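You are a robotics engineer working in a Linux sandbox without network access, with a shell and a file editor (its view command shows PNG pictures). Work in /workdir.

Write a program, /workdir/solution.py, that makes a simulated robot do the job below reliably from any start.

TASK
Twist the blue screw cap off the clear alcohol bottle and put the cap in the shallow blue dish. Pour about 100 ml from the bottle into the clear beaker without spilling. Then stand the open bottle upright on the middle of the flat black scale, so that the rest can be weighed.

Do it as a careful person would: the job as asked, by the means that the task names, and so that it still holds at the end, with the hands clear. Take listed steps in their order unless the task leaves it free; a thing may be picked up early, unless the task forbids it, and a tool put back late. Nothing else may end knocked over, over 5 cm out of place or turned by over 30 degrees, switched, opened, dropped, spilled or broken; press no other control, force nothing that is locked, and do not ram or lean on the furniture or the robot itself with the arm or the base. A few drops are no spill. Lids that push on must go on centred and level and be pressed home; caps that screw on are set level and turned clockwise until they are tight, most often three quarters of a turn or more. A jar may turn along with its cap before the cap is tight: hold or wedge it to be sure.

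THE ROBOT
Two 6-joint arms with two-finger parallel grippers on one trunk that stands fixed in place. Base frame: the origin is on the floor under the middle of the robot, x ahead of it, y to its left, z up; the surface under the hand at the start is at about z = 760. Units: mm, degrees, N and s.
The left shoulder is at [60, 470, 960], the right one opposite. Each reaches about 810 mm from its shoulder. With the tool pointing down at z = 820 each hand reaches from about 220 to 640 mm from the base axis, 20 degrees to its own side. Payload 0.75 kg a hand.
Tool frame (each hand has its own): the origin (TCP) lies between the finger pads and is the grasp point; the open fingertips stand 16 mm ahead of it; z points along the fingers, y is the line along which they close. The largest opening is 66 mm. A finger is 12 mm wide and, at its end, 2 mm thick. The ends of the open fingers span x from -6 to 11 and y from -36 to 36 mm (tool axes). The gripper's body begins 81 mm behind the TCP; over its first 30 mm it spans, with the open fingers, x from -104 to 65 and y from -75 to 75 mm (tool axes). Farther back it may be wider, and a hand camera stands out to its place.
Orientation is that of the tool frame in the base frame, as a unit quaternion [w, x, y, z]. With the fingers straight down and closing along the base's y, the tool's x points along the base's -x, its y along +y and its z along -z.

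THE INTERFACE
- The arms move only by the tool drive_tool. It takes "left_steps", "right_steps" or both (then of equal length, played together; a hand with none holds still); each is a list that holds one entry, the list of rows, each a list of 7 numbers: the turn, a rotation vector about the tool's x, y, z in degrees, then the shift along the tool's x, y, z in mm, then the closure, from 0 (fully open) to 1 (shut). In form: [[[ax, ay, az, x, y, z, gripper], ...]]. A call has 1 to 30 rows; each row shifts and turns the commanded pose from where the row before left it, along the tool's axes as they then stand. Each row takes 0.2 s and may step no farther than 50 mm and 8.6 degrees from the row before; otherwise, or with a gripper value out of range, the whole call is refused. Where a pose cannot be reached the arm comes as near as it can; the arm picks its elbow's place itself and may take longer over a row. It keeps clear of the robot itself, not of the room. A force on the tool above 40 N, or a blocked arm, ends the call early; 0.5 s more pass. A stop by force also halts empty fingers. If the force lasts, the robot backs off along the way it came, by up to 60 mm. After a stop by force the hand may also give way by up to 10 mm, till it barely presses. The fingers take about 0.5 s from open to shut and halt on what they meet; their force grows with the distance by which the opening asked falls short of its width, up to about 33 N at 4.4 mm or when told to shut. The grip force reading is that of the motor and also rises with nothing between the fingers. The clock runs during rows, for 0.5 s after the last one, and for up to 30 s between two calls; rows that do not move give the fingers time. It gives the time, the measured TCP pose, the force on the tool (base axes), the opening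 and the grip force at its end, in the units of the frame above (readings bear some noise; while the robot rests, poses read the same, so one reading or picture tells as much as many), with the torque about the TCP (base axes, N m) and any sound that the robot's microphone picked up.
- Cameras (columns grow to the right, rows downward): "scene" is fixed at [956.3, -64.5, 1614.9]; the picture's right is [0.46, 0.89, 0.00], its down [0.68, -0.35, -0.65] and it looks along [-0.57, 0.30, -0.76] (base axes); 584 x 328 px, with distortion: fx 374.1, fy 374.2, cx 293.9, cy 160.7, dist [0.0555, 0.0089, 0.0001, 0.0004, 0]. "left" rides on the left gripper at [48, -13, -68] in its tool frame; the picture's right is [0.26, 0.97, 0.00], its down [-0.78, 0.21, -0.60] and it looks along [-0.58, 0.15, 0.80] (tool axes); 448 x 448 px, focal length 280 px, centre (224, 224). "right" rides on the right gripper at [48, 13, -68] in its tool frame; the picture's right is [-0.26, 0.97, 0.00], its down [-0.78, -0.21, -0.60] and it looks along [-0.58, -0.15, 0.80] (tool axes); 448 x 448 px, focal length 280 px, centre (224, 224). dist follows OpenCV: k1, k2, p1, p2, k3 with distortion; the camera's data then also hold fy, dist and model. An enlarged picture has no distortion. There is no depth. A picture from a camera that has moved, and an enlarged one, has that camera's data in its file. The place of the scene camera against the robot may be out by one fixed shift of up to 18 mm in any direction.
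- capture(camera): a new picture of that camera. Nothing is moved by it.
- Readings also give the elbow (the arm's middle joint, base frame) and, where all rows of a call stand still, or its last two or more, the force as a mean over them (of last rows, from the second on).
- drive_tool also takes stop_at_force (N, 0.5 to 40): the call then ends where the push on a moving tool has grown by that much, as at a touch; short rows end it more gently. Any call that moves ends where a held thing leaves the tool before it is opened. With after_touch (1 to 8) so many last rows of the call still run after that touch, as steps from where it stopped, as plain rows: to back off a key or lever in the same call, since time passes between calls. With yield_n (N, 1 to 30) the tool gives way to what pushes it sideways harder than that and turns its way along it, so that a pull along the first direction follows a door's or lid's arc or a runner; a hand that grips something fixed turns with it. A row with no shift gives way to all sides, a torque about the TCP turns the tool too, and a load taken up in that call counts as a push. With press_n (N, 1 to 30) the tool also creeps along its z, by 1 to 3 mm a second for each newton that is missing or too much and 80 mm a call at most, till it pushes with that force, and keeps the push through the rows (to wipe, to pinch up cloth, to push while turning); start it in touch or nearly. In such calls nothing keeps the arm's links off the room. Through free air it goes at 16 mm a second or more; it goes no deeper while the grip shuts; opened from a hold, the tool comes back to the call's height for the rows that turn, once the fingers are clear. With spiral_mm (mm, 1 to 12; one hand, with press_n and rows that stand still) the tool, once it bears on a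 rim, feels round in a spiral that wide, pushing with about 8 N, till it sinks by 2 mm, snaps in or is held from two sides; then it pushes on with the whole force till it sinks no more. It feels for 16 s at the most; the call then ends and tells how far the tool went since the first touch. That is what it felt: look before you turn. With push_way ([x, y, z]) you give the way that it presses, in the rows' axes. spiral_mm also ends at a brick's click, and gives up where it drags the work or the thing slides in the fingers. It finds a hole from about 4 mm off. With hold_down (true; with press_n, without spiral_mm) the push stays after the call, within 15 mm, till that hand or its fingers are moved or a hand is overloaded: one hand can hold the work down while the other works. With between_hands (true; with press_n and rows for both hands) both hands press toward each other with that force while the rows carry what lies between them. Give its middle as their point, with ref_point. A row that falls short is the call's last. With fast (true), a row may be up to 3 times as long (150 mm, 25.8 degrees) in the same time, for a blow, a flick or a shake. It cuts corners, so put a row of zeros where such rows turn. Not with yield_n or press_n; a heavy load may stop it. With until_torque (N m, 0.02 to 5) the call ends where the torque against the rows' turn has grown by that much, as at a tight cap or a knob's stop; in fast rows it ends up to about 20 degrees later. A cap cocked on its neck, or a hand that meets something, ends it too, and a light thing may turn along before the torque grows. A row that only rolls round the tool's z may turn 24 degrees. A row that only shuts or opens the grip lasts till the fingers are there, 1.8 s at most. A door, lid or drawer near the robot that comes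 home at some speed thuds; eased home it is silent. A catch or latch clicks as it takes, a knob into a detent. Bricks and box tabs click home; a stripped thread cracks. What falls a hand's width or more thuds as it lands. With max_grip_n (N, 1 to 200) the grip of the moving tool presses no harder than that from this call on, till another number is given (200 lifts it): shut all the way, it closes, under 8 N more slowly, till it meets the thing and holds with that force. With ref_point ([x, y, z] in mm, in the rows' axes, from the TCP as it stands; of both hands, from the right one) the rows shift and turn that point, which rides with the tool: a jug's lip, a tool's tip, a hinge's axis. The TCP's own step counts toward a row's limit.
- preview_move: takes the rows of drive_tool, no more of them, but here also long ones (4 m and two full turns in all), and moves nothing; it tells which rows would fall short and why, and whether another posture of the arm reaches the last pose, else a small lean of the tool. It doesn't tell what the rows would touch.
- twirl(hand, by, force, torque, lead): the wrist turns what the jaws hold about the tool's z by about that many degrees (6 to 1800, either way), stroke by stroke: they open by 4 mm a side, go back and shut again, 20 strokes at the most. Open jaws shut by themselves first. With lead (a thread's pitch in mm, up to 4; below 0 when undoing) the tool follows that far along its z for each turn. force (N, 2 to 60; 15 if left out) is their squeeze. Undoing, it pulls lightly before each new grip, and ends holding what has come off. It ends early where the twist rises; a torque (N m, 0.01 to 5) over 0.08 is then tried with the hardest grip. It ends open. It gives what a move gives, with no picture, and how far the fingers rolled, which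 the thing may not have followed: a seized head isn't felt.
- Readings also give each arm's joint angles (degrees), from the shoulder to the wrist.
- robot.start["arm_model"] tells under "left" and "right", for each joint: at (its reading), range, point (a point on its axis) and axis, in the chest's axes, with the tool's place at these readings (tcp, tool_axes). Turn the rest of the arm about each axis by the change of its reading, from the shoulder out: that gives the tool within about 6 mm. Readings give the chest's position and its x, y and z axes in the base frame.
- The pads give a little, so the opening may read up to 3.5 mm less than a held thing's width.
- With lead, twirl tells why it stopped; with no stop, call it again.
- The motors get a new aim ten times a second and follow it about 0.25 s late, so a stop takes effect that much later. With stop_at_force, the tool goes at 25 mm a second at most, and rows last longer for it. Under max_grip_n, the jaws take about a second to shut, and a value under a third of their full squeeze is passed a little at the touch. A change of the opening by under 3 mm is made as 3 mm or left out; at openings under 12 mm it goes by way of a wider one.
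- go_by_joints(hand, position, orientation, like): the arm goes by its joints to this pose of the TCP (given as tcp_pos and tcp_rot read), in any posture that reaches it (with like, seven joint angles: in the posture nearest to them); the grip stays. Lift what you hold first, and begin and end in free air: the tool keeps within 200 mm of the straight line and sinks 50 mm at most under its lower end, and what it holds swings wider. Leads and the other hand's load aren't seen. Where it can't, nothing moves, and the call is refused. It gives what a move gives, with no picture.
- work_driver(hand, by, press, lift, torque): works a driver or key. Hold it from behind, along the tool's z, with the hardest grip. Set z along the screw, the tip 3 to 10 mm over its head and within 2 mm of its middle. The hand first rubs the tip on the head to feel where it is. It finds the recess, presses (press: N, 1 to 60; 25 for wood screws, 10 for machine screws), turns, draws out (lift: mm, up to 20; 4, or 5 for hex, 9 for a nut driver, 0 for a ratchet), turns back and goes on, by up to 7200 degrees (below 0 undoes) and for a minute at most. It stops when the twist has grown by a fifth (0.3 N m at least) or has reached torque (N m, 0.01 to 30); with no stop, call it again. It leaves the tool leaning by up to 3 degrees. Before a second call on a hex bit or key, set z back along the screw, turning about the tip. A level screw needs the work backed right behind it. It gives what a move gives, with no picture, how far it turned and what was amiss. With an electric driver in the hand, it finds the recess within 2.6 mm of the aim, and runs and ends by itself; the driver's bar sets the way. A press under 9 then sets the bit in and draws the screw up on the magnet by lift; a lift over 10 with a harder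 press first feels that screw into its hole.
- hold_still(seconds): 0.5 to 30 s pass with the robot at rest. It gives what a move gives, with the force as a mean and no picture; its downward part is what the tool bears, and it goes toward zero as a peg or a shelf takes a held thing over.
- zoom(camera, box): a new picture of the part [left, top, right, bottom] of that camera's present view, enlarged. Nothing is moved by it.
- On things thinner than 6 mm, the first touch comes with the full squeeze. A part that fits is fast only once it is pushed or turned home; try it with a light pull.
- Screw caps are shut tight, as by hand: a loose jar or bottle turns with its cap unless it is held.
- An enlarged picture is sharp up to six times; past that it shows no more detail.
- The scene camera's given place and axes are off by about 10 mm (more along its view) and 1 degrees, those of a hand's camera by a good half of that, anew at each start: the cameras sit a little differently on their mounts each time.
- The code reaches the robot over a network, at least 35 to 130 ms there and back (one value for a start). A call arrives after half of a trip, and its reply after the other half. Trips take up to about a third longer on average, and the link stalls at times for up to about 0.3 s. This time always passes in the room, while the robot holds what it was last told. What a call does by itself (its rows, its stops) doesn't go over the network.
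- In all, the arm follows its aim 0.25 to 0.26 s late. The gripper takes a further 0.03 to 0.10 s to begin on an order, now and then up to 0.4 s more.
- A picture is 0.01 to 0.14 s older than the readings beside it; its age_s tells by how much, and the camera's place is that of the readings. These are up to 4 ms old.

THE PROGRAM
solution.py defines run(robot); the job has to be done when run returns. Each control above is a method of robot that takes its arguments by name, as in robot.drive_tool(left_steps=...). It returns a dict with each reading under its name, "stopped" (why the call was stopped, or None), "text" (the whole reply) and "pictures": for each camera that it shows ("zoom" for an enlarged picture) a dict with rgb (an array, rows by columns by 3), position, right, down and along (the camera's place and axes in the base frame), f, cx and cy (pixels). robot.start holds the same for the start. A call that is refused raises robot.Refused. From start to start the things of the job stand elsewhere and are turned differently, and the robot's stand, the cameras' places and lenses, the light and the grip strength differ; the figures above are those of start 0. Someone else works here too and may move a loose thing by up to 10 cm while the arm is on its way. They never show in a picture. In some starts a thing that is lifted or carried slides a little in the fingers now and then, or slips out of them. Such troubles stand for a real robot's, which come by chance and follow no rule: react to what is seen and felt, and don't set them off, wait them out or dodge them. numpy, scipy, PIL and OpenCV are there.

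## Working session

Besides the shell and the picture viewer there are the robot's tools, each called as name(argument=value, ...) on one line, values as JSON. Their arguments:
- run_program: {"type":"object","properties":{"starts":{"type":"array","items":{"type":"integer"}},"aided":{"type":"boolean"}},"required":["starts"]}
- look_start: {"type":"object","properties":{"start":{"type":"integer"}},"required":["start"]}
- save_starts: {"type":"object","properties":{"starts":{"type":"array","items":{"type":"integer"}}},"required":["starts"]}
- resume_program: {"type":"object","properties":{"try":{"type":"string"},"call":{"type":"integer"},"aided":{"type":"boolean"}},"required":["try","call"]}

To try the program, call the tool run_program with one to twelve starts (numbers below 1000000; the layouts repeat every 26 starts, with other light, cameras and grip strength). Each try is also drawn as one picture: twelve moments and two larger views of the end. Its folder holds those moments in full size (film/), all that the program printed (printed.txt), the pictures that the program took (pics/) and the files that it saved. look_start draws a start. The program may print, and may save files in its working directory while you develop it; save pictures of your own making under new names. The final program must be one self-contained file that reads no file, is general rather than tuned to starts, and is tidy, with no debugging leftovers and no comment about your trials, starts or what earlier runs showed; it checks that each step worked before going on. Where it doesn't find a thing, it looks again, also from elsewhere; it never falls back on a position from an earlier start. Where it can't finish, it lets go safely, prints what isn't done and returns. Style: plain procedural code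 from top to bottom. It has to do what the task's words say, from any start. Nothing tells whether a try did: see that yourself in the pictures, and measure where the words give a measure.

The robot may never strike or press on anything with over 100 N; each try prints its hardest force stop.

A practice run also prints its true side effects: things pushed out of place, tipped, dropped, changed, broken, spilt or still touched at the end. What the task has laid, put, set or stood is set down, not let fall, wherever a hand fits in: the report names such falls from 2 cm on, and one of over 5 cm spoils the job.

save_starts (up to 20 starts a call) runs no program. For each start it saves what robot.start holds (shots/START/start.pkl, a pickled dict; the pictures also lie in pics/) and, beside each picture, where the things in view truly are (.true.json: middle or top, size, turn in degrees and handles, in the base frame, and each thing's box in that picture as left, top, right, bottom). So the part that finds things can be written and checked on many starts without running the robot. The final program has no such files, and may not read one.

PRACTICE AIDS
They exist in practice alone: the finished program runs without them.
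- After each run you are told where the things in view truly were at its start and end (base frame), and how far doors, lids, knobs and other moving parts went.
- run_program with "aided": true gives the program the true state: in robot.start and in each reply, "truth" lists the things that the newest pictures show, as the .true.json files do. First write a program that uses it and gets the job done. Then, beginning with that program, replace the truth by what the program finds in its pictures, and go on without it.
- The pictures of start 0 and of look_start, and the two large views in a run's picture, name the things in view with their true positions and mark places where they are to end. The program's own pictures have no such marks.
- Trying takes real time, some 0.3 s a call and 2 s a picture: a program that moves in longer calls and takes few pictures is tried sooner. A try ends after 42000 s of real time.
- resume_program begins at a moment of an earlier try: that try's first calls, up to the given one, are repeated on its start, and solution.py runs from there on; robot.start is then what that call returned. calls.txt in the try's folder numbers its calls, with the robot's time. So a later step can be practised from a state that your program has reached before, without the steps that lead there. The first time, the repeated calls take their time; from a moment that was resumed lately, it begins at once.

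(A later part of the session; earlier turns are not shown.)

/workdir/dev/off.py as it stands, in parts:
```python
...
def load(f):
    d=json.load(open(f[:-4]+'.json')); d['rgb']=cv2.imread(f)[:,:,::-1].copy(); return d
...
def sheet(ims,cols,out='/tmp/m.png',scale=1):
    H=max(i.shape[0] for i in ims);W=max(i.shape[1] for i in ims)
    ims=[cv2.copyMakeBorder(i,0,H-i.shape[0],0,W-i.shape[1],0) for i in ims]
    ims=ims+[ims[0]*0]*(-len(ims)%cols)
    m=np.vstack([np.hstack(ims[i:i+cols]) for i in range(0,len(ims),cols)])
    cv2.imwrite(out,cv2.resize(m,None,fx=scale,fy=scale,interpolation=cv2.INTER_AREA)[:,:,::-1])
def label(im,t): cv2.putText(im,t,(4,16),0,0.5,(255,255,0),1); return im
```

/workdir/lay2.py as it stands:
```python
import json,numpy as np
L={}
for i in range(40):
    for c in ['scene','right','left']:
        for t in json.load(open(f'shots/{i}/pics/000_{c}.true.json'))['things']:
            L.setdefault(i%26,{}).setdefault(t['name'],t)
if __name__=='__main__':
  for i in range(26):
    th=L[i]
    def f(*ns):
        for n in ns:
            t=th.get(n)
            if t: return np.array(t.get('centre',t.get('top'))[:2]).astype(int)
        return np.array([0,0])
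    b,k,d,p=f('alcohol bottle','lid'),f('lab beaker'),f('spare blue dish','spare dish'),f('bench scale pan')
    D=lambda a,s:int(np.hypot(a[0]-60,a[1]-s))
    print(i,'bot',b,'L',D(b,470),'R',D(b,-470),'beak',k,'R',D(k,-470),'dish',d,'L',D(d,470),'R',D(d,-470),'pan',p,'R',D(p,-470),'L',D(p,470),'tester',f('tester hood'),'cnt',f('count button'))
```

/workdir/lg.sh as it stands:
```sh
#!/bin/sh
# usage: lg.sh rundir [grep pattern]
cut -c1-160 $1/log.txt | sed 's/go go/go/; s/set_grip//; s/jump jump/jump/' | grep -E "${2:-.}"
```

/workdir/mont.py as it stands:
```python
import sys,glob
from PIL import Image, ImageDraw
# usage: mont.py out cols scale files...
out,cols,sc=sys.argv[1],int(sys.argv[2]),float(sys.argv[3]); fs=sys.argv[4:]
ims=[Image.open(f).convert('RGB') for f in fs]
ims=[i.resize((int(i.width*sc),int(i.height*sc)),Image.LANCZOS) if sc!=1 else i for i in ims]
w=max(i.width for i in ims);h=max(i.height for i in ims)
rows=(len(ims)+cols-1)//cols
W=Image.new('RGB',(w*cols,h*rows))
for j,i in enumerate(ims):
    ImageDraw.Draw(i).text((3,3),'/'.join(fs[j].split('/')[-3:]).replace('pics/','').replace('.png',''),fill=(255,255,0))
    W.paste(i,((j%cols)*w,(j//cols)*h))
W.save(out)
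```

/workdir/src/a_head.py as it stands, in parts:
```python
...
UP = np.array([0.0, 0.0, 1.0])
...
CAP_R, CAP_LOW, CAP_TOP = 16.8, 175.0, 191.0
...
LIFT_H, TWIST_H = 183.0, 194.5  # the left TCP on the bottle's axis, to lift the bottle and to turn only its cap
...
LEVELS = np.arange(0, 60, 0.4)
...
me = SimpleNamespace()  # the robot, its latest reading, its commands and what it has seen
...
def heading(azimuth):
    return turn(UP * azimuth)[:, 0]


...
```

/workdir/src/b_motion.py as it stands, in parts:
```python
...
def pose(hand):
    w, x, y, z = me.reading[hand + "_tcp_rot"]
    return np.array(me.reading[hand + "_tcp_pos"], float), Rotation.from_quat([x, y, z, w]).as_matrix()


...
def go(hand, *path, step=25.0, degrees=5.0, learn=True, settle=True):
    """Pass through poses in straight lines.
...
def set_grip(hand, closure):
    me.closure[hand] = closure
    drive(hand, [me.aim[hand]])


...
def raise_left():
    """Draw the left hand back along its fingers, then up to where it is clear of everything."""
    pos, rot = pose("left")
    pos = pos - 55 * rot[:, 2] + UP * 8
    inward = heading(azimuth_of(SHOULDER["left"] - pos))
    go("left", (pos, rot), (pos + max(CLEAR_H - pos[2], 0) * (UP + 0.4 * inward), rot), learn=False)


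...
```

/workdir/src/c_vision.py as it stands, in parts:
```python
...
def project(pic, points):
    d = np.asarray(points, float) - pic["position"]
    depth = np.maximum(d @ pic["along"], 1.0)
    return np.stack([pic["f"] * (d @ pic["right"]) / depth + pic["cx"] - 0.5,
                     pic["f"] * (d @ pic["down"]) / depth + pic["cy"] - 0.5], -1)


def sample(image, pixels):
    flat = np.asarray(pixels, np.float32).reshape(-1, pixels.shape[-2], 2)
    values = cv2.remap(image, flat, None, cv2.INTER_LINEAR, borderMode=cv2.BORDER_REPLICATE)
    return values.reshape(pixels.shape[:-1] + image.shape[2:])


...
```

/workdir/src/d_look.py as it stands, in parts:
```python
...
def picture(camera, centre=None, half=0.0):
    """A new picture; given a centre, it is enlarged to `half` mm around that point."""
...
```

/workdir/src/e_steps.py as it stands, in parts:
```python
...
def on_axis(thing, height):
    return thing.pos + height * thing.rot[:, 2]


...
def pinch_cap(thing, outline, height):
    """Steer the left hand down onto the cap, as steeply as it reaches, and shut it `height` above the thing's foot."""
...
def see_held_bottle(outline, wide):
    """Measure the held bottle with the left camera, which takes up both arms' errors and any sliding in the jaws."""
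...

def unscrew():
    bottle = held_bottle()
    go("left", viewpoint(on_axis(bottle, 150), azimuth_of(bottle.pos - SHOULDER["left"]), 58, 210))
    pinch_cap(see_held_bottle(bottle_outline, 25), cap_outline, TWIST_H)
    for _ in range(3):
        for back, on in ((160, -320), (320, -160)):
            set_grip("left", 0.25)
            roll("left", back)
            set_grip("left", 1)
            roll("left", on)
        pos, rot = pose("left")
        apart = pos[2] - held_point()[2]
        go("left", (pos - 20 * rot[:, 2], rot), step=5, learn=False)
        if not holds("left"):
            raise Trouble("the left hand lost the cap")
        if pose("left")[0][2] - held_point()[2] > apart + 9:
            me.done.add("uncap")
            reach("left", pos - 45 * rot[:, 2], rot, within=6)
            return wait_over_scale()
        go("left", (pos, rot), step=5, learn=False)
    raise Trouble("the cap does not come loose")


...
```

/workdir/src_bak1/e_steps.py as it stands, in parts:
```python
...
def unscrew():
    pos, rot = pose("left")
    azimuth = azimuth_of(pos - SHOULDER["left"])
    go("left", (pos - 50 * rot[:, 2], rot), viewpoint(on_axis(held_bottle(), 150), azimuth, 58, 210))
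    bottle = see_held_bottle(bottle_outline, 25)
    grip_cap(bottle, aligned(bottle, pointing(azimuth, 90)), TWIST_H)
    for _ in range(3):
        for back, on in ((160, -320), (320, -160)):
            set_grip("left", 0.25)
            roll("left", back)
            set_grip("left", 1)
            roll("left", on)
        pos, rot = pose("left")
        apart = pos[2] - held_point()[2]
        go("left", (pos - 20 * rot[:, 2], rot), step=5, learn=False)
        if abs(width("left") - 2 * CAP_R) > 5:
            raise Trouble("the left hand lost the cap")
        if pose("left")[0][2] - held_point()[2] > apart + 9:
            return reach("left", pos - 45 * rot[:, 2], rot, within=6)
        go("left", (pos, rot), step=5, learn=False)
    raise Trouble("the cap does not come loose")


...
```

View /tmp/m.png

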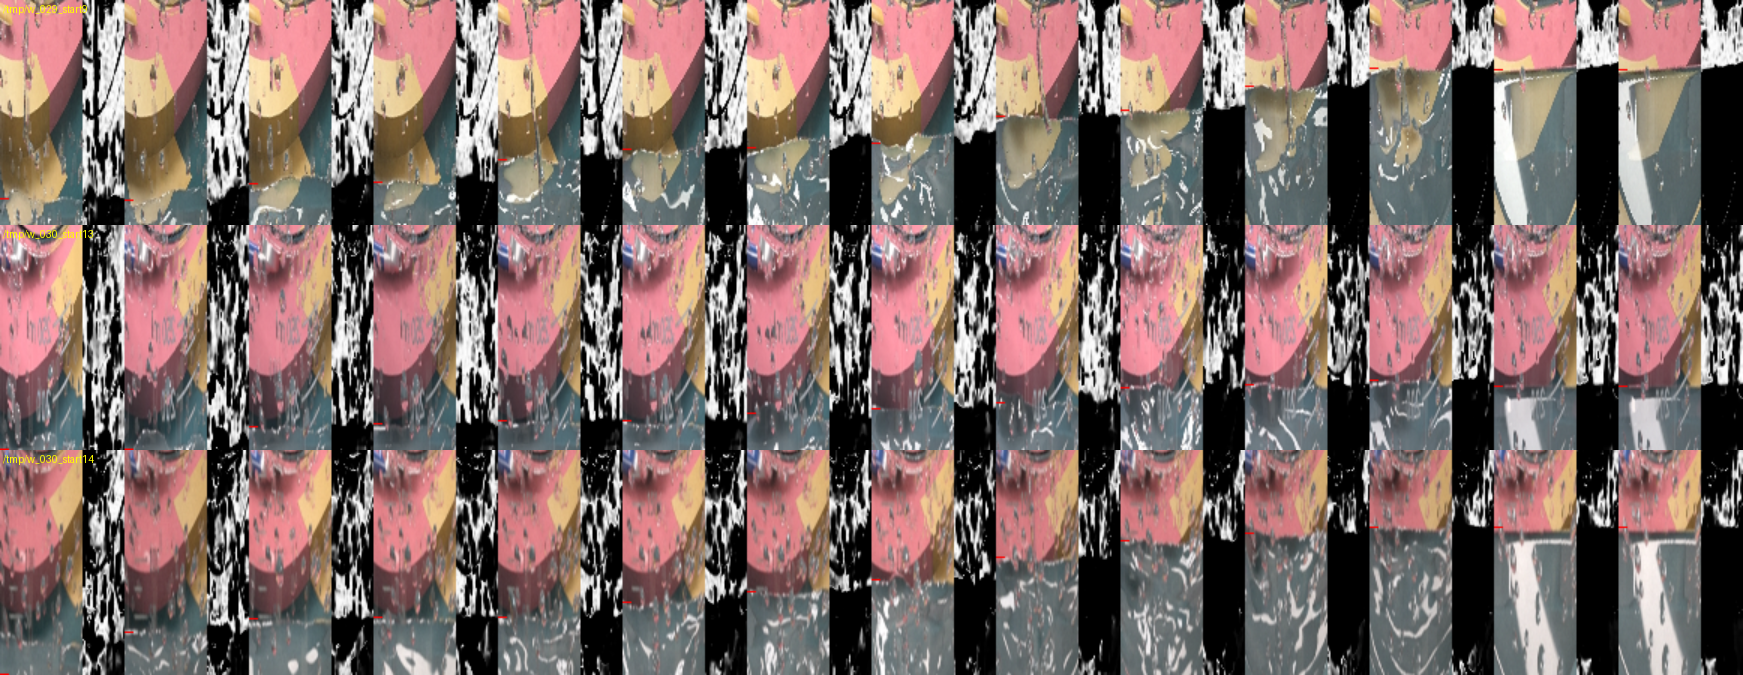

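run_program(starts=[8,9,12,19], aided=true)

```text
start 8: the program ran to its end; ended at 209 s after 181 calls; force stops 0; side effects: none; picture: runs/033_start8/film.png
truly, at the start (base frame, mm): alcohol bottle middle [509.0, 212.0, 854.0], turned 179.0 degrees; spare dish top [619.0, 120.0, 764.0], turned -90.0 degrees; lab beaker middle [599.0, -18.0, 807.0], turned -90.0 degrees; bench scale pan top [442.0, 30.0, 778.0], turned -90.0 degrees; bench scale tare button middle [338.0, -25.0, 779.0], slid to -0.0 (shut 0.0, open 2.0); lid middle [509.0, 212.0, 943.0], turned 179.0 degrees; bench scale middle [424.0, 30.0, 769.0], turned -90.0 degrees; count button middle [253.0, 248.0, 810.0], slid to -0.0 (shut 0.0, open 6.0); zero button middle [253.0, 208.0, 808.0], slid to -0.0 (shut 0.0, open 4.0); lens cleaning brush middle [500.0, -125.0, 776.0], turned 2.0 degrees; greased lens barrel middle [442.0, -320.0, 872.0], turned -136.0 degrees; greased lens barrel middle [487.0, -310.0, 872.0], turned 154.0 degrees; test button middle [430.0, 385.0, 828.0], slid to -0.0 (shut 0.0, open 4.0); greased lens barrel middle [452.0, -364.0, 872.0], turned -128.0 degrees; greased lens barrel middle [497.0, -354.0, 872.0], turned -67.0 degrees; top blister tray middle [412.0, -397.0, 862.0], turned -77.0 degrees
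truly, at the end (base frame, mm): alcohol bottle middle [446.0, 29.0, 872.0], turned 135.0 degrees; spare dish top [619.0, 120.0, 764.0], turned -90.0 degrees; lab beaker middle [599.0, -18.0, 807.0], turned -90.0 degrees; greased lens barrel middle [472.0, -452.0, 872.0], turned -137.0 degrees; greased lens barrel middle [462.0, -408.0, 872.0], turned -8.0 degrees; top blister tray middle [412.0, -397.0, 862.0], turned -77.0 degrees; greased lens barrel middle [452.0, -364.0, 872.0], turned -128.0 degrees; greased lens barrel middle [517.0, -442.0, 872.0], turned 8.0 degrees; greased lens barrel middle [507.0, -398.0, 872.0], turned -133.0 degrees; stacked blister tray middle [412.0, -397.0, 842.0], turned -77.0 degrees; greased lens barrel middle [497.0, -354.0, 872.0], turned -67.0 degrees; tester hood middle [536.0, 440.0, 862.0], turned to -0.0 degrees (shut 0.0, open 100.0); greased lens barrel middle [442.0, -320.0, 872.0], turned -136.0 degrees; tester power switch middle [430.0, 500.0, 825.0], turned to 0.0 degrees (shut 0.0, open 24.0); test button middle [430.0, 385.0, 828.0], slid to -0.0 (shut 0.0, open 4.0); greased lens barrel middle [487.0, -310.0, 872.0], turned 154.0 degrees
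truly, parts that move: bench scale tare button slides from 0 (shut) to 2 (open) mm: -0 at the start, -0 to -0 on the way, -0 at the end; count button slides from 0 (shut) to 6 (open) mm: -0 at the start, -0 to -0 on the way, -0 at the end; zero button slides from 0 (shut) to 4 (open) mm: -0 at the start, -0 to -0 on the way, -0 at the end; test button slides from 0 (shut) to 4 (open) mm: -0 at the start, -0 to -0 on the way, -0 at the end; tester hood turns from 0 (shut) to 100 (open) degrees: -0 at the start, -0 to -0 on the way, -0 at the end; tester power switch turns from 0 (shut) to 24 (open) degrees: 0 at the start, 0 to 0 on the way, 0 at the end; alcohol pump slides from 0 (shut) to 13 (open) mm: -0 at the start, -0 to -0 on the way, -0 at the end; grease pump slides from 0 (shut) to 13 (open) mm: -0 at the start, -0 to -0 on the way, -0 at the end

start 9: the program ran to its end; ended at 197 s after 177 calls; force stops 0; side effects: none; picture: runs/033_start9/film.png
truly, at the start (base frame, mm): alcohol bottle middle [535.0, 191.0, 854.0], turned -16.0 degrees; spare dish top [604.0, 20.0, 764.0], turned -90.0 degrees; lab beaker middle [584.0, -118.0, 807.0], turned -90.0 degrees; bench scale pan top [427.0, -70.0, 778.0], turned -90.0 degrees; lid middle [535.0, 190.0, 944.0], turned -16.0 degrees; count button middle [253.0, 148.0, 810.0], slid to -0.0 (shut 0.0, open 6.0); zero button middle [253.0, 108.0, 808.0], slid to -0.0 (shut 0.0, open 4.0); test button middle [430.0, 285.0, 828.0], slid to -0.0 (shut 0.0, open 4.0); bench scale tare button middle [323.0, -125.0, 779.0], slid to -0.0 (shut 0.0, open 2.0); bench scale middle [409.0, -70.0, 769.0], turned -90.0 degrees; tester hood middle [536.0, 340.0, 862.0], turned to -0.0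 degrees (shut 0.0, open 100.0); tester power switch middle [430.0, 400.0, 825.0], turned to 0.0 degrees (shut 0.0, open 24.0); lens cleaning brush middle [500.0, -225.0, 776.0], turned 2.0 degrees; alcohol pump middle [704.0, 80.0, 918.0], slid to -0.0 (shut 0.0, open 13.0); greased lens barrel middle [442.0, -420.0, 872.0], turned -136.0 degrees; spare blue dish middle [604.0, 20.0, 772.0], turned -90.0 degrees
truly, at the end (base frame, mm): alcohol bottle middle [430.0, -69.0, 872.0], turned -63.0 degrees; spare dish top [602.0, 17.0, 764.0], turned -95.0 degrees; lab beaker middle [584.0, -118.0, 807.0], turned -90.0 degrees; bench scale pan top [427.0, -70.0, 778.0], turned -90.0 degrees; greased lens barrel middle [452.0, -464.0, 872.0], turned -128.0 degrees; greased lens barrel middle [442.0, -420.0, 872.0], turned -136.0 degrees; greased lens barrel middle [462.0, -508.0, 872.0], turned -8.0 degrees; top blister tray middle [412.0, -497.0, 862.0], turned -77.0 degrees; greased lens barrel middle [497.0, -454.0, 872.0], turned -67.0 degrees; greased lens barrel middle [487.0, -410.0, 872.0], turned 154.0 degrees; greased lens barrel middle [472.0, -552.0, 872.0], turned -137.0 degrees; greased lens barrel middle [507.0, -498.0, 872.0], turned -133.0 degrees; stacked blister tray middle [412.0, -497.0, 842.0], turned -77.0 degrees; greased lens barrel middle [517.0, -542.0, 872.0], turned 8.0 degrees; stacked blister tray middle [412.0, -497.0, 822.0], turned -77.0 degrees; tester hood middle [536.0, 340.0, 862.0], turned to -0.0 degrees (shut 0.0, open 100.0)
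truly, parts that move: count button slides from 0 (shut) to 6 (open) mm: -0 at the start, -0 to -0 on the way, -0 at the end; zero button slides from 0 (shut) to 4 (open) mm: -0 at the start, -0 to -0 on the way, -0 at the end; test button slides from 0 (shut) to 4 (open) mm: -0 at the start, -0 to -0 on the way, -0 at the end; bench scale tare button slides from 0 (shut) to 2 (open) mm: -0 at the start, -0 to -0 on the way, -0 at the end; tester hood turns from 0 (shut) to 100 (open) degrees: -0 at the start, -0 to -0 on the way, -0 at the end; tester power switch turns from 0 (shut) to 24 (open) degrees: 0 at the start, 0 to 0 on the way, 0 at the end; alcohol pump slides from 0 (shut) to 13 (open) mm: -0 at the start, -0 to -0 on the way, -0 at the end; grease pump slides from 0 (shut) to 13 (open) mm: -0 at the start, -0 to -0 on the way, -0 at the end

start 12: the program ran to its end; ended at 209 s after 180 calls; force stops 0; side effects: none; picture: runs/033_start12/film.png
truly, at the start (base frame, mm): alcohol bottle middle [405.0, 62.0, 854.0], turned 135.0 degrees; spare dish top [596.0, -80.0, 764.0], turned -90.0 degrees; lab beaker middle [576.0, -218.0, 807.0], turned -90.0 degrees; bench scale pan top [419.0, -170.0, 778.0], turned -90.0 degrees; lid middle [405.0, 62.0, 943.0], turned 135.0 degrees; count button middle [253.0, 48.0, 810.0], slid to -0.0 (shut 0.0, open 6.0); zero button middle [253.0, 8.0, 808.0], slid to -0.0 (shut 0.0, open 4.0); test button middle [430.0, 185.0, 828.0], slid to -0.0 (shut 0.0, open 4.0); bench scale tare button middle [315.0, -225.0, 779.0], slid to -0.0 (shut 0.0, open 2.0); bench scale middle [401.0, -170.0, 769.0], turned -90.0 degrees; tester hood middle [536.0, 240.0, 862.0], turned to -0.0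 degrees (shut 0.0, open 100.0)
truly, at the end (base frame, mm): alcohol bottle middle [426.0, -173.0, 872.0], turned 94.0 degrees; spare dish top [591.0, -84.0, 764.0], turned -98.0 degrees; lab beaker middle [576.0, -218.0, 807.0], turned -90.0 degrees; bench scale pan top [419.0, -170.0, 778.0], turned -90.0 degrees; greased lens barrel middle [442.0, -520.0, 872.0], turned -136.0 degrees; greased lens barrel middle [487.0, -510.0, 872.0], turned 154.0 degrees; greased lens barrel middle [452.0, -564.0, 872.0], turned -128.0 degrees; greased lens barrel middle [497.0, -554.0, 872.0], turned -67.0 degrees; top blister tray middle [412.0, -597.0, 862.0], turned -77.0 degrees; greased lens barrel middle [462.0, -608.0, 872.0], turned -8.0 degrees; greased lens barrel middle [507.0, -598.0, 872.0], turned -133.0 degrees; stacked blister tray middle [412.0, -597.0, 842.0], turned -77.0 degrees; greased lens barrel middle [472.0, -652.0, 872.0], turned -137.0 degrees; greased lens barrel middle [517.0, -642.0, 872.0], turned 8.0 degrees; stacked blister tray middle [412.0, -597.0, 822.0], turned -77.0 degrees; stacked blister tray middle [412.0, -597.0, 802.0], turned -77.0 degrees
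truly, parts that move: count button slides from 0 (shut) to 6 (open) mm: -0 at the start, -0 to -0 on the way, -0 at the end; zero button slides from 0 (shut) to 4 (open) mm: -0 at the start, -0 to -0 on the way, -0 at the end; test button slides from 0 (shut) to 4 (open) mm: -0 at the start, -0 to -0 on the way, -0 at the end; bench scale tare button slides from 0 (shut) to 2 (open) mm: -0 at the start, -0 to -0 on the way, -0 at the end; tester hood turns from 0 (shut) to 100 (open) degrees: -0 at the start, -0 to -0 on the way, -0 at the end; alcohol pump slides from 0 (shut) to 13 (open) mm: -0 at the start, -0 to -0 on the way, -0 at the end; tester power switch turns from 0 (shut) to 24 (open) degrees: 0 at the start, 0 to 0 on the way, 0 at the end; grease pump slides from 0 (shut) to 13 (open) mm: -0 at the start, -0 to -0 on the way, -0 at the end

start 19: the program ran to its end; ended at 206 s after 181 calls; force stops 0; side effects: none; picture: runs/033_start19/film.png
truly, at the start (base frame, mm): alcohol bottle middle [402.0, 31.0, 854.0], turned 41.0 degrees; spare dish top [616.0, -80.0, 764.0], turned -90.0 degrees; lab beaker middle [596.0, -218.0, 807.0], turned -90.0 degrees; bench scale pan top [439.0, -170.0, 778.0], turned -90.0 degrees; lid middle [402.0, 31.0, 943.0], turned 41.0 degrees; count button middle [253.0, 48.0, 810.0], slid to -0.0 (shut 0.0, open 6.0); zero button middle [253.0, 8.0, 808.0], slid to -0.0 (shut 0.0, open 4.0); bench scale tare button middle [335.0, -225.0, 779.0], slid to -0.0 (shut 0.0, open 2.0); bench scale middle [421.0, -170.0, 769.0], turned -90.0 degrees; test button middle [430.0, 185.0, 828.0], slid to -0.0 (shut 0.0, open 4.0); tester hood middle [536.0, 240.0, 862.0], turned to -0.0 degrees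 (shut 0.0, open 100.0); lens cleaning brush middle [500.0, -325.0, 776.0], turned 2.0 degrees; tester power switch middle [430.0, 300.0, 825.0], turned to 0.0 degrees (shut 0.0, open 24.0); grease pump middle [701.0, -180.0, 938.0], slid to -0.0 (shut 0.0, open 13.0); spare blue dish middle [616.0, -80.0, 772.0], turned -90.0 degrees; alcohol pump middle [704.0, -20.0, 918.0], slid to -0.0 (shut 0.0, open 13.0)
truly, at the end (base frame, mm): alcohol bottle middle [445.0, -174.0, 872.0], turned 8.0 degrees; spare dish top [604.0, -77.0, 764.0], turned -95.0 degrees; lab beaker middle [596.0, -218.0, 807.0], turned -90.0 degrees; greased lens barrel middle [442.0, -520.0, 872.0], turned -136.0 degrees; top blister tray middle [412.0, -597.0, 862.0], turned -77.0 degrees; tester power switch middle [430.0, 300.0, 825.0], turned to 0.0 degrees (shut 0.0, open 24.0); tester hood middle [536.0, 240.0, 862.0], turned to -0.0 degrees (shut 0.0, open 100.0); sample lens barrel middle [585.0, -400.0, 790.0], turned -90.0 degrees; lens cleaning brush middle [500.0, -325.0, 776.0], turned 2.0 degrees; test button middle [430.0, 185.0, 828.0], slid to -0.0 (shut 0.0, open 4.0); lens sleeve middle [625.0, -460.0, 782.0], turned -90.0 degrees; bench scale tare button middle [335.0, -225.0, 779.0], slid to -0.0 (shut 0.0, open 2.0)
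truly, parts that move: count button slides from 0 (shut) to 6 (open) mm: -0 at the start, -0 to -0 on the way, -0 at the end; zero button slides from 0 (shut) to 4 (open) mm: -0 at the start, -0 to -0 on the way, -0 at the end; bench scale tare button slides from 0 (shut) to 2 (open) mm: -0 at the start, -0 to -0 on the way, -0 at the end; test button slides from 0 (shut) to 4 (open) mm: -0 at the start, -0 to -0 on the way, -0 at the end; tester hood turns from 0 (shut) to 100 (open) degrees: -0 at the start, -0 to -0 on the way, -0 at the end; tester power switch turns from 0 (shut) to 24 (open) degrees: 0 at the start, 0 to 0 on the way, 0 at the end; grease pump slides from 0 (shut) to 13 (open) mm: -0 at the start, -0 to -0 on the way, -0 at the end; alcohol pump slides from 0 (shut) to 13 (open) mm: -0 at the start, -0 to -0 on the way, -0 at the end
```

```bash
cd /workdir; for s in 8 9 12 19; do echo == $s; ./lg.sh runs/033_start$s 'MISHAP|About|Done|Not done|: the|vol ' | sed 's/#[0-9]* vol t=//' | tr '\n' ';'; echo; done; ./lg.sh runs/033_start19 | sed -n '/STEP place_cap/,/STEP pour/p'; python3 mont.py /tmp/m.png 4 0.6 runs/033_start{8,9,12,19}/display.jpg
```

```text
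== 8
153.60 0;154.50 0;155.50 0;156.40 0;157.30 0;158.30 0;159.20 0;160.20 0;161.10 0;162.10 1;163.00 54;164.20 75;165.50 81;166.40 94;171.10 99;About 99 ml are in the beaker.;Done.;
== 9
141.60 0;142.60 0;143.50 0;144.50 0;145.50 0;146.40 0;147.40 0;148.40 0;149.60 0;150.50 43;151.80 61;153.10 73;154.30 75;155.30 80;156.20 90;157.50 105;162.00 105;About 105 ml are in the beaker.;Done.;
== 12
151.20 0;152.40 0;153.40 0;154.50 0;155.50 0;156.60 0;157.60 0;158.80 0;160.00 0;161.00 46;162.30 72;163.60 73;164.70 84;166.00 92;167.50 94;168.60 97;169.90 108;174.50 109;About 109 ml are in the beaker.;Done.;
== 19
149.30 0;150.30 0;151.30 0;152.50 0;153.50 0;154.40 0;155.50 0;156.60 0;157.70 0;158.60 39;159.90 59;161.20 58;162.30 70;163.60 72;164.60 87;165.90 101;170.70 98;About 98 ml are in the beaker.;Done.;
STEP place_cap
STATE 093_place_cap 93
#94 jump look_from_above t=116 l [ 476   48 1061] miss=[-3  1 -9] 1.6 F=[-16  15  -6] w=32.3 alco[ 439 -169  913]/2 lid[ 483   38 1046]/29
#95 see 25 find dish m=1.00 pos=[608 -91 771] d=[ 4.3 -3.7 -6.3] lean=[1.1 2.3]
#96 go place_cap t=118 l [492  24 928] miss=[1 1 6] 0.3 F=[-4  2  1] w=32.3 alco[ 439 -168  913]/2 lid[497   8 918]/55
#97 see 26 place_cap dish m=1.00 pos=[620 -75 769] d=[11.8 16.2 -2.4] lean=[0.6 1.8]
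#98 go place_cap t=121 l [547 -12 857] miss=[ 1  0 -2] 0.4 F=[-9  5  2] w=32.3 alco[ 439 -168  913]/2 lid[552 -28 848]/54
#99 see 27 place_cap dish m=0.95 pos=[621 -75 768] d=[ 0.8 -0.4 -1.4] lean=[0.6 1.9]
#100 go place_cap t=123 l [574 -39 823] miss=[ 1 -1  0] 0.4 F=[-14  12   3] w=32.3 alco[ 439 -168  914]/2 lid[579 -56 814]/54
#101 see 28 place_cap dish m=1.00 pos=[620 -75 767] d=[-0.5 -0.1 -0.7] lean=[0.6 2. ]
#102 go place_cap t=125 l [588 -52 803] miss=[1 1 0] 0.4 F=[-17  16   4] w=32.3 alco[ 439 -168  914]/2 lid[593 -69 794]/55
#103 grip0.25 place_cap t=126 l [588 -52 804] miss=[0 0 0] 0.0 F=[-9  9  2] w=49.4 alco[ 439 -168  914]/2 lid[603 -84 772]/0
#104 go raise_left t=130 l [ 500   36 1038] miss=[ 1  0 -2] 0.4 F=[ 10 -10   1] w=49.4 alco[ 439 -168  914]/2 lid[589 -79 772]/0
#105 grip0 place_cap t=131 l [ 498   34 1038] miss=[0 0 0] 0.0 F=[ 8 -8  0] w=66.1 alco[ 439 -168  914]/2 lid[589 -79 772]/0
#106 jump look_from_above t=133 l [ 452   71 1053] miss=[-1  0 -8] 0.9 F=[-17  13  -7] w=66.1 alco[ 439 -168  914]/2 lid[589 -79 772]/0
#107 see 29 find dish m=1.00 pos=[595 -88 771] d=[-13.1   2.7  -0. ] lean=[1.1 2.3]
STEP pour
```

View /tmp/m.png

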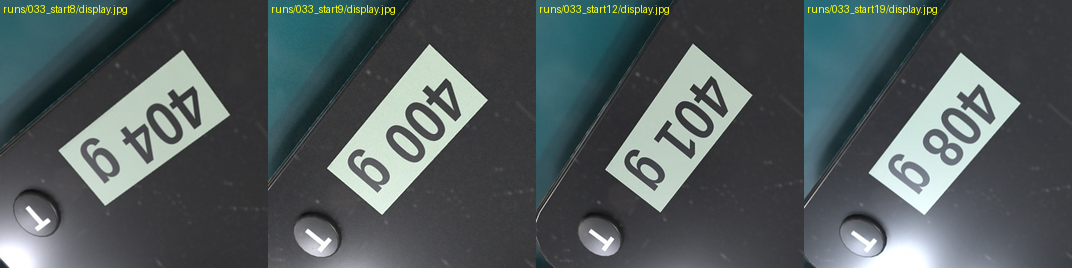

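View /workdir/runs/033_start19/film.png

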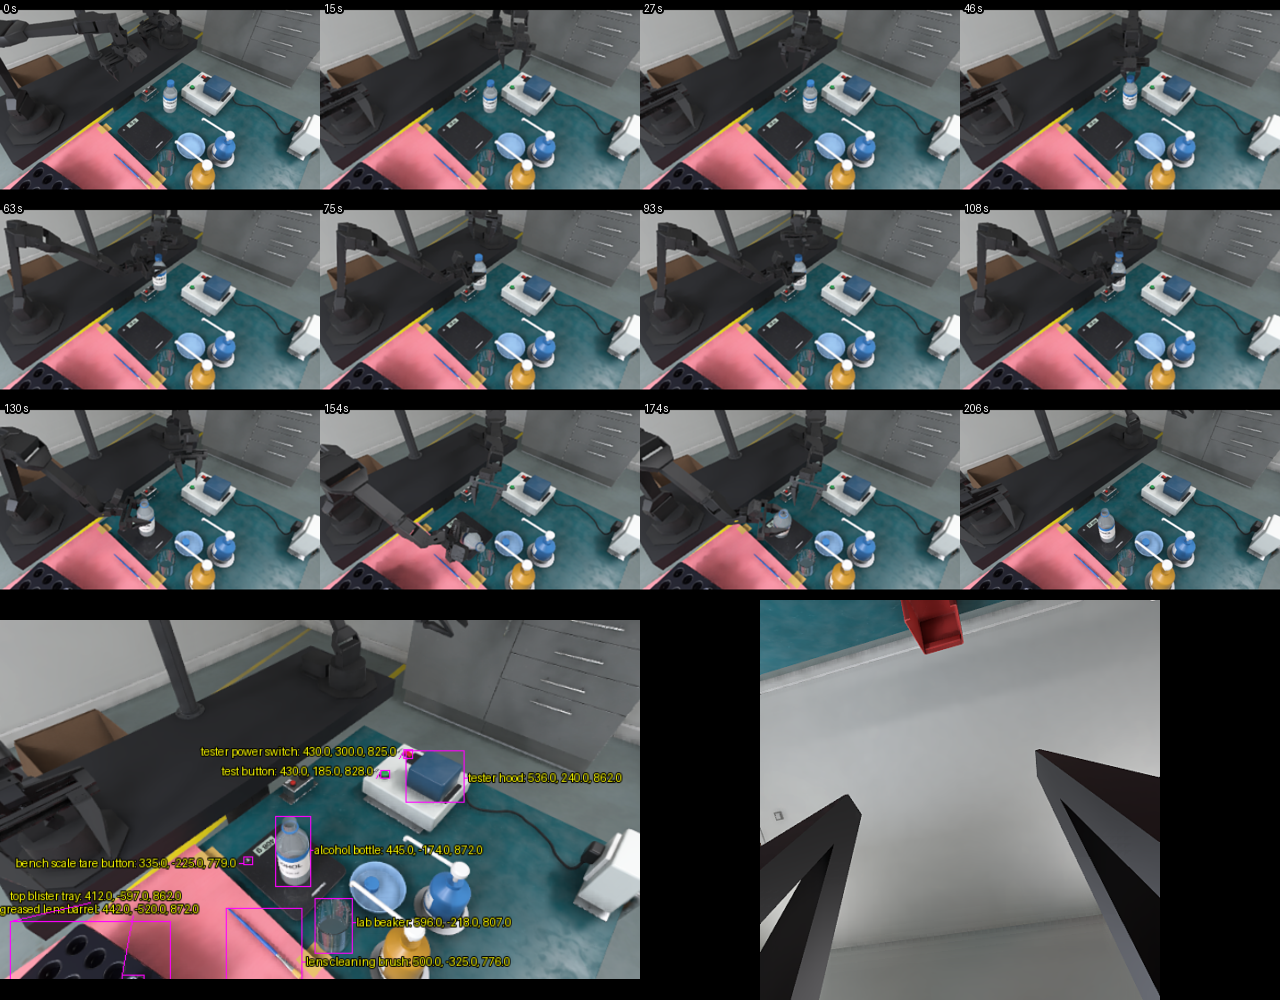

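```bash
cd /workdir; cat > dev/walls.py <<'E'
exec(open('/workdir/dev/off.py').read())
import pickle
rows=[]
for r in sys.argv[1:]:
    W=pickle.load(open(r+'/walls.pkl','rb')); empty=W[0][1].astype(np.float32); ims=[]
    for t,w in W[:1]+W[1:][-11:]:
        wall=w.astype(np.float32)
        gain = np.median(wall[LEVELS > 40].sum(2) / (empty[LEVELS > 40].sum(2) + 1))
        change = np.linalg.norm(cv2.GaussianBlur(wall / gain - empty, (0, 0), 1), axis=2)
        same = np.exp(-(change / 9) ** 2).mean(1)
        k=np.argmax(np.cumsum(0.12 - np.minimum(same, 0.24)))
        im=w.copy(); im[k,:6]=(255,0,0); im[72,-3:]=(255,255,0)
        ims.append(np.hstack([im,np.dstack([(np.exp(-(change/9)**2)*255).astype(np.uint8)]*3)[:,::2]])[::-1])
    rows.append(label(cv2.resize(np.hstack(ims),None,fx=1.6,fy=1.4),r[5:]))
sheet(rows,1)
E
python3 dev/walls.py runs/033_start{8,9,12,19}
```

```text
(no output)
```

View /tmp/m.png

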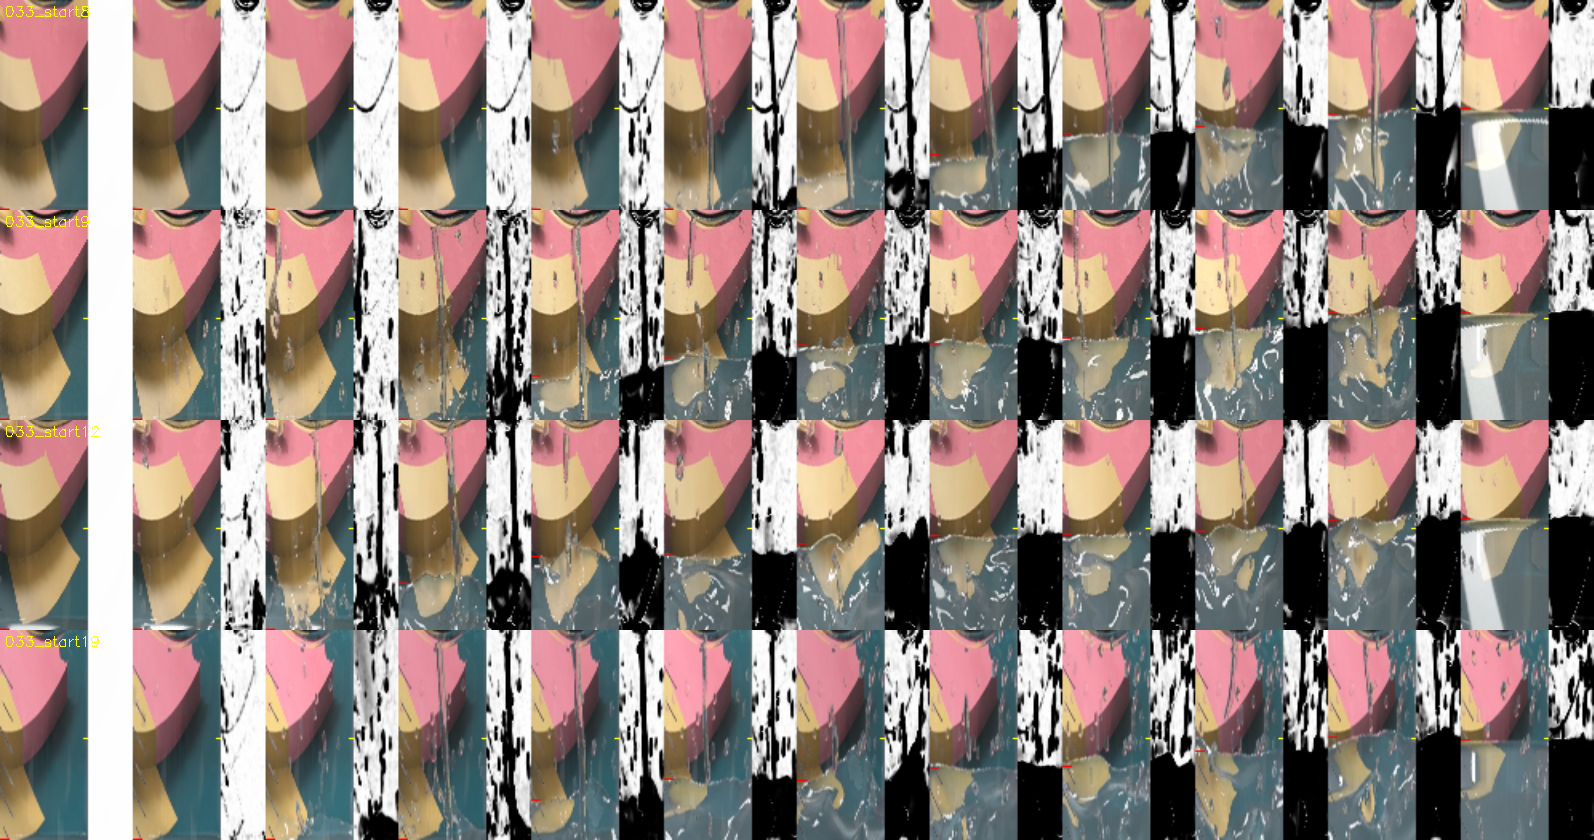

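```bash
cd /workdir; cp -r src src_bak2; python3 - <<'E'
p='src/e_steps.py'; s=open(p).read()
s=s.replace('''    set_grip("left", 0.25)
    raise_left()
    set_grip("left", 0)
''','''    set_grip("left", 0.25)
    pos, rot = pose("left")
    go("left", (pos + UP * 16 - 4 * rot[:, 2], rot), step=5, learn=False)
    raise_left()
    set_grip("left", 0)
''')
s=s.replace('''    pinch_cap(see_held_bottle(bottle_outline, 25), cap_outline, TWIST_H)
''','''    bottle = see_held_bottle(bottle_outline, 25)
    if not capped(bottle):
        return me.done.add("uncap")
    pinch_cap(bottle, cap_outline, TWIST_H)
''')
s=s.replace('''def unscrew():
''','''def capped(bottle):
    """Whether the bottle's top is blue, as seen from above."""
    pic = picture("left", on_axis(bottle, CAP_TOP), 40)
    top = np.array([on_axis(bottle, CAP_TOP - 4) + 7 * heading(angle) for angle in range(0, 360, 30)])
    return np.median(sample(pic["navy"], project(pic, top)[None])) > 25


def unscrew():
''')
open(p,'w').write(s)
E
./lg.sh runs/033_start8 | sed -n '1,/STEP place_cap/p' | cut -c1-135
```

```text
STEP survey
STATE 000_survey 0
#1 jump park t=2 r [ 403 -469 1122] miss=[ 3  1 -8] 1.9 F=[11  1  6] w=65.9 alco[509 212 854]/0 lid[509 212 943]/0
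#2 see 1 calibrate finger m=1.00 pos=[ 416 -472 1123] d=[13.  -2.9  1.8] lean=[49.7  0.3]
#3 jump park t=5 l [ 403  468 1122] miss=[ 3 -2 -8] 1.4 F=[12 -1  8] w=65.9 alco[509 212 854]/0 lid[509 212 943]/0
#4 see 2 calibrate finger m=1.00 pos=[ 406  468 1120] d=[ 3.1 -0.4 -1.8] lean=[50.  -0.2]
#9 see 3 find bottle m=0.92 pos=[496 196 775] d=[-74.1  -3.7  15.2] lean=[0.6 0.4]
#10 see 4 find bottle m=0.92 pos=[495 197 774] d=[125.   -3.3  14. ] lean=[0.5 0.4]
#11 jump look_from_above t=9 l [ 410  253 1049] miss=[-1  3 -6] 1.0 F=[-14   7  -8] w=65.9 alco[509 212 854]/0 lid[509 212 943]/0
#12 see 5 find bottle m=0.92 pos=[513 223 762] d=[27.6 21.5  1.7] lean=[-0.6 -2.1]
#13 see 6 find dish m=1.00 pos=[608 105 781] d=[ 37.8 104.7  21. ] lean=[ 0.2 -0. ]
#17 see 7 find dish m=1.00 pos=[607 105 780] d=[ 37.2 -95.2  19.9] lean=[ 0.3 -0. ]
#19 jump look_from_above t=13 l [ 460  204 1048] miss=[-2  3 -7] 1.0 F=[-16  11  -9] w=65.9 alco[509 212 854]/0 lid[509 212 943]/0
#20 see 8 find dish m=0.75 pos=[624 131 760] d=[28.1 21.5  0.3] lean=[-0.8 -2.1]
#21 see 9 find beaker m=0.82 pos=[579 -33 763] d=[  8.6 -32.8   2.6] lean=[0.2 0.4]
#25 see 10 find beaker m=0.78 pos=[501 194 786] d=[-68.7  -6.3  26.5] lean=[-0.2  0.3]
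#26 see 11 find beaker m=0.78 pos=[497 196 781] d=[127.4  -4.2  21.1] lean=[-0.3  0.5]
#27 jump look_from_above t=17 l [ 462   83 1050] miss=[ 0  2 -8] 1.1 F=[-20  19 -12] w=65.9 alco[509 212 854]/0 lid[509 212 943]/0
#28 see 12 find beaker m=0.91 pos=[605 -10 762] d=[28.2 23.1  1.7] lean=[-1.2 -1.8]
#30 see 13 find scale m=0.82 pos=[406  16 773] d=[35.9 16.  13.2] lean=[0.4 0.2]
#35 jump look_from_above t=27 l [ 299  150 1041] miss=[  3  -2 -14] 2.2 F=[ 13 -13   6] w=65.9 alco[509 212 854]/0 lid[509 212 943]/0
#36 see 14 find scale m=0.92 pos=[434  38 758] d=[39.3 20.8 -2.3] lean=[-1.1 -1.4]
STEP lift_bottle
STATE 036_lift_bottle 36
#37 jump look_from_above t=29 l [ 434  266 1048] miss=[-3  0 -6] 1.0 F=[-15   6  -8] w=65.9 alco[509 212 854]/0 lid[509 212 943]/0
#38 see 15 find bottle m=0.86 pos=[512 223 761] d=[-0.4 -0.3 -0.9] lean=[-0.4 -2. ]
#39 go pinch_cap t=32 l [512 214 991] miss=[ 2 -1 -3] 0.3 F=[12 -6  5] w=65.9 alco[509 212 854]/0 lid[509 212 943]/0
#40 see 16 pinch_cap cap m=0.97 pos=[515 218 761] d=[ 2.5 -5.   0.4] lean=[-0.4 -2. ]
#41 go pinch_cap t=34 l [515 211 969] miss=[1 0 3] 0.5 F=[-6  4  0] w=65.9 alco[509 212 854]/0 lid[509 212 943]/0
#42 see 17 pinch_cap cap m=0.91 pos=[515 217 761] d=[-0.2 -0.9 -0.4] lean=[-0.4 -2. ]
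#43 go pinch_cap t=36 l [514 209 942] miss=[ 1 -2 -1] 0.3 F=[ 1 -1  1] w=65.9 alco[509 212 854]/0 lid[509 212 943]/0
#44 go pinch_cap t=37 l [513 211 940] miss=[ 0  1 -3] 0.2 F=[15 -8  4] w=65.9 alco[509 212 854]/0 lid[509 212 943]/0
#45 go pinch_cap t=38 l [513 211 944] miss=[-1  0  1] 0.2 F=[-8  5 -2] w=65.9 alco[509 212 854]/0 lid[509 212 943]/0
#46 see 18 pinch_cap cap m=0.81 pos=[514 216 761] d=[-0.4 -0.9 -0.1] lean=[-0.4 -2. ]
#47 go pinch_cap t=40 l [513 211 945] miss=[0 1 1] 0.2 F=[-16   9  -6] w=65.9 alco[509 212 854]/0 lid[509 212 943]/0
#48 go pinch_cap t=42 l [513 210 944] miss=[0 1 0] 0.1 F=[ 3 -2  2] w=65.9 alco[509 212 854]/0 lid[509 212 943]/0
#49 grip1 pinch_cap t=43 l [513 210 944] miss=[0 0 0] 0.0 F=[-3  2  0] w=32.0 alco[509 213 854]/0 lid[510 213 944]/0
#50 go lift_bottle t=45 l [514 209 973] miss=[ 1 -1 -1] 0.4 F=[ 6 -2 -4] w=32.0 alco[511 212 883]/0 lid[511 212 972]/0
#51 go lift_bottle t=50 l [ 303   55 1026] miss=[-2  0  4] 0.7 F=[ -4   9 -10] w=32.0 alco[300  59 937]/1 lid[ 300   60 1026]/1
STEP hand_over
STATE 051_hand_over 51
#52 jump grip_body t=53 r [ 225 -118 1007] miss=[ 2 -1 -1] 0.4 F=[0 0 8] w=65.9 alco[300  58 937]/1 lid[ 300   59 1027]/1
#53 go grip_body t=54 r [ 254  -49 1004] miss=[-1  1  1] 0.3 F=[0 4 0] w=65.9 alco[300  58 937]/1 lid[ 300   59 1027]/1
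#54 see 19 grip_body bottle m=0.59 pos=[302  57 843] d=[-1.5  1.4 -0.3] lean=[-0.8  1. ]
#55 go grip_body t=57 r [274   2 998] miss=[ 1  0 -2] 0.4 F=[3 3 0] w=65.9 alco[300  58 938]/1 lid[ 300   59 1027]/1
#56 see 20 grip_body bottle m=0.70 pos=[301  57 843] d=[-0.2  0.4  0.4] lean=[-1.   0.8]
#57 go grip_body t=58 r [291  45 997] miss=[-2 -1  1] 0.3 F=[-1 -4  0] w=65.9 alco[301  57 938]/1 lid[ 300   59 1027]/1
#58 go grip_body t=60 r [293  46 996] miss=[1 0 0] 0.1 F=[3 2 1] w=65.9 alco[301  57 938]/1 lid[ 300   59 1027]/1
#59 see 21 grip_body bottle m=0.71 pos=[302  57 844] d=[0.1 0.2 0.6] lean=[-0.9  0.9]
#60 go grip_body t=62 r [302  69 993] miss=[-2  1  0] 0.5 F=[ 0  2 -2] w=65.9 alco[301  57 938]/1 lid[ 300   58 1028]/1
#61 go grip_body t=63 r [302  69 994] miss=[-1  0  1] 0.4 F=[ 0  2 -2] w=65.9 alco[301  57 938]/1 lid[ 300   58 1028]/1
#62 see 22 grip_body bottle m=0.68 pos=[301  57 844] d=[-0.3 -0.9  0.3] lean=[-0.8  1.1]
#63 go grip_body t=65 r [306  68 985] miss=[ 2  0 -3] 0.6 F=[-3 -7 -2] w=65.9 alco[301  57 938]/1 lid[ 300   58 1028]/1
#64 go grip_body t=66 r [306  68 987] miss=[ 2  0 -1] 0.2 F=[-1 -1 -3] w=65.9 alco[301  57 938]/1 lid[ 300   58 1028]/1
#65 go grip_body t=68 r [304  69 987] miss=[ 0  1 -1] 0.4 F=[ 3  9 -2] w=65.9 alco[301  57 938]/1 lid[ 300   58 1028]/1
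#66 go grip_body t=70 r [305  66 949] miss=[ 1 -2 -2] 0.4 F=[-2  0 -1] w=65.9 alco[301  57 938]/1 lid[ 300   58 1028]/1
#67 grip1 grip_body t=72 r [304  66 949] miss=[0 0 0] 0.0 F=[-3 -2  0] w=60.2 alco[302  56 938]/1 lid[ 301   58 1028]/1
#68 grip0 hand_over t=73 l [ 303   53 1028] miss=[0 0 0] 0.0 F=[ 3 -1 -2] w=65.9 alco[302  56 937]/1 lid[ 301   58 1027]/1
#69 go raise_left t=75 l [ 303   53 1086] miss=[ 2  0 -4] 0.9 F=[ 11 -19  10] w=65.9 alco[302  56 937]/2 lid[ 301   58 1027]/2
STEP unscrew
STATE 069_unscrew 69
#70 go unscrew t=77 l [ 278  100 1114] miss=[-1  1  2] 0.5 F=[ 3 -4  2] w=65.9 alco[302  56 937]/2 lid[ 301   58 1026]/2
#71 see 23 see_held_bottle bottle m=0.68 pos=[314  60 844] d=[9.1 7.6 1.9] lean=[-2.3 -0.3]
#72 go pinch_cap t=79 l [ 304   65 1086] miss=[ 2  2 -2] 0.6 F=[ -9  14 -13] w=65.9 alco[302  56 937]/2 lid[ 301   58 1026]/2
#73 see 24 pinch_cap cap m=0.93 pos=[314  57 844] d=[ 0.1 -3.2 -0.2] lean=[-2.3 -0.3]
#74 go pinch_cap t=81 l [ 305   57 1064] miss=[ 0 -1  4] 0.6 F=[  5 -10  10] w=65.9 alco[302  56 936]/2 lid[ 301   58 1026]/2
#75 go pinch_cap t=82 l [ 304   59 1060] miss=[-1  1  0] 0.4 F=[-10  17 -11] w=65.9 alco[302  56 936]/2 lid[ 302   58 1026]/2
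#76 see 25 pinch_cap cap m=0.89 pos=[314  56 843] d=[-0.7 -1.1 -0.8] lean=[-2.3 -0.3]
#77 go pinch_cap t=84 l [ 306   55 1034] miss=[ 0  0 -3] 0.1 F=[ 4 -5  3] w=65.9 alco[302  56 936]/2 lid[ 302   58 1026]/2
#78 go pinch_cap t=85 l [ 306   55 1034] miss=[ 0  0 -3] 0.1 F=[ 0  1 -1] w=65.9 alco[302  56 936]/2 lid[ 302   58 1025]/2
#79 go pinch_cap t=87 l [ 305   55 1037] miss=[-1  0  0] 0.5 F=[ -8  14 -11] w=65.9 alco[302  56 936]/2 lid[ 302   58 1025]/2
#80 see 26 pinch_cap cap m=0.84 pos=[313  55 842] d=[-0.4 -0.7 -0.4] lean=[-2.3 -0.3]
#81 go pinch_cap t=88 l [ 306   54 1036] miss=[ 1 -1  0] 0.1 F=[  8 -16   8] w=65.9 alco[303  55 936]/2 lid[ 302   58 1025]/2
#82 grip1 pinch_cap t=90 l [ 306   53 1036] miss=[0 0 0] 0.0 F=[ 2 -3 -1] w=32.3 alco[303  55 936]/2 lid[ 302   58 1025]/2
#83 grip0.25 unscrew t=91 l [ 306   54 1036] miss=[0 0 0] 0.0 F=[-2  4 -5] w=49.3 alco[303  55 936]/2 lid[ 302   58 1025]/2
#85 grip1 unscrew t=94 l [ 306   55 1036] miss=[0 0 0] 0.0 F=[-2  2 -1] w=32.0 alco[303  55 935]/2 lid[ 302   58 1025]/2
#87 grip0.25 unscrew t=99 l [ 308   56 1038] miss=[0 0 0] 0.0 F=[2 0 0] w=49.0 alco[303  52 933]/6 lid[ 307   61 1025]/6
#89 grip1 unscrew t=104 l [ 306   55 1038] miss=[0 0 0] 0.0 F=[-3  5  1] w=32.3 alco[303  53 933]/3 lid[ 303   57 1025]/3
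#91 go unscrew t=108 l [ 304   57 1057] miss=[ 0  0 -1] 0.2 F=[ 4 -6  2] w=32.3 alco[304  53 933]/1 lid[ 305   54 1046]/9
#92 go unscrew t=110 l [ 300   59 1084] miss=[-2  0  0] 0.5 F=[ -7  12 -11] w=32.3 alco[304  53 933]/1 lid[ 301   56 1072]/9
#93 go wait_over_scale t=113 r [449  39 918] miss=[3 0 2] 0.4 F=[2 3 1] w=62.1 alco[443  30 906]/1 lid[ 301   56 1073]/9
STEP place_cap
```

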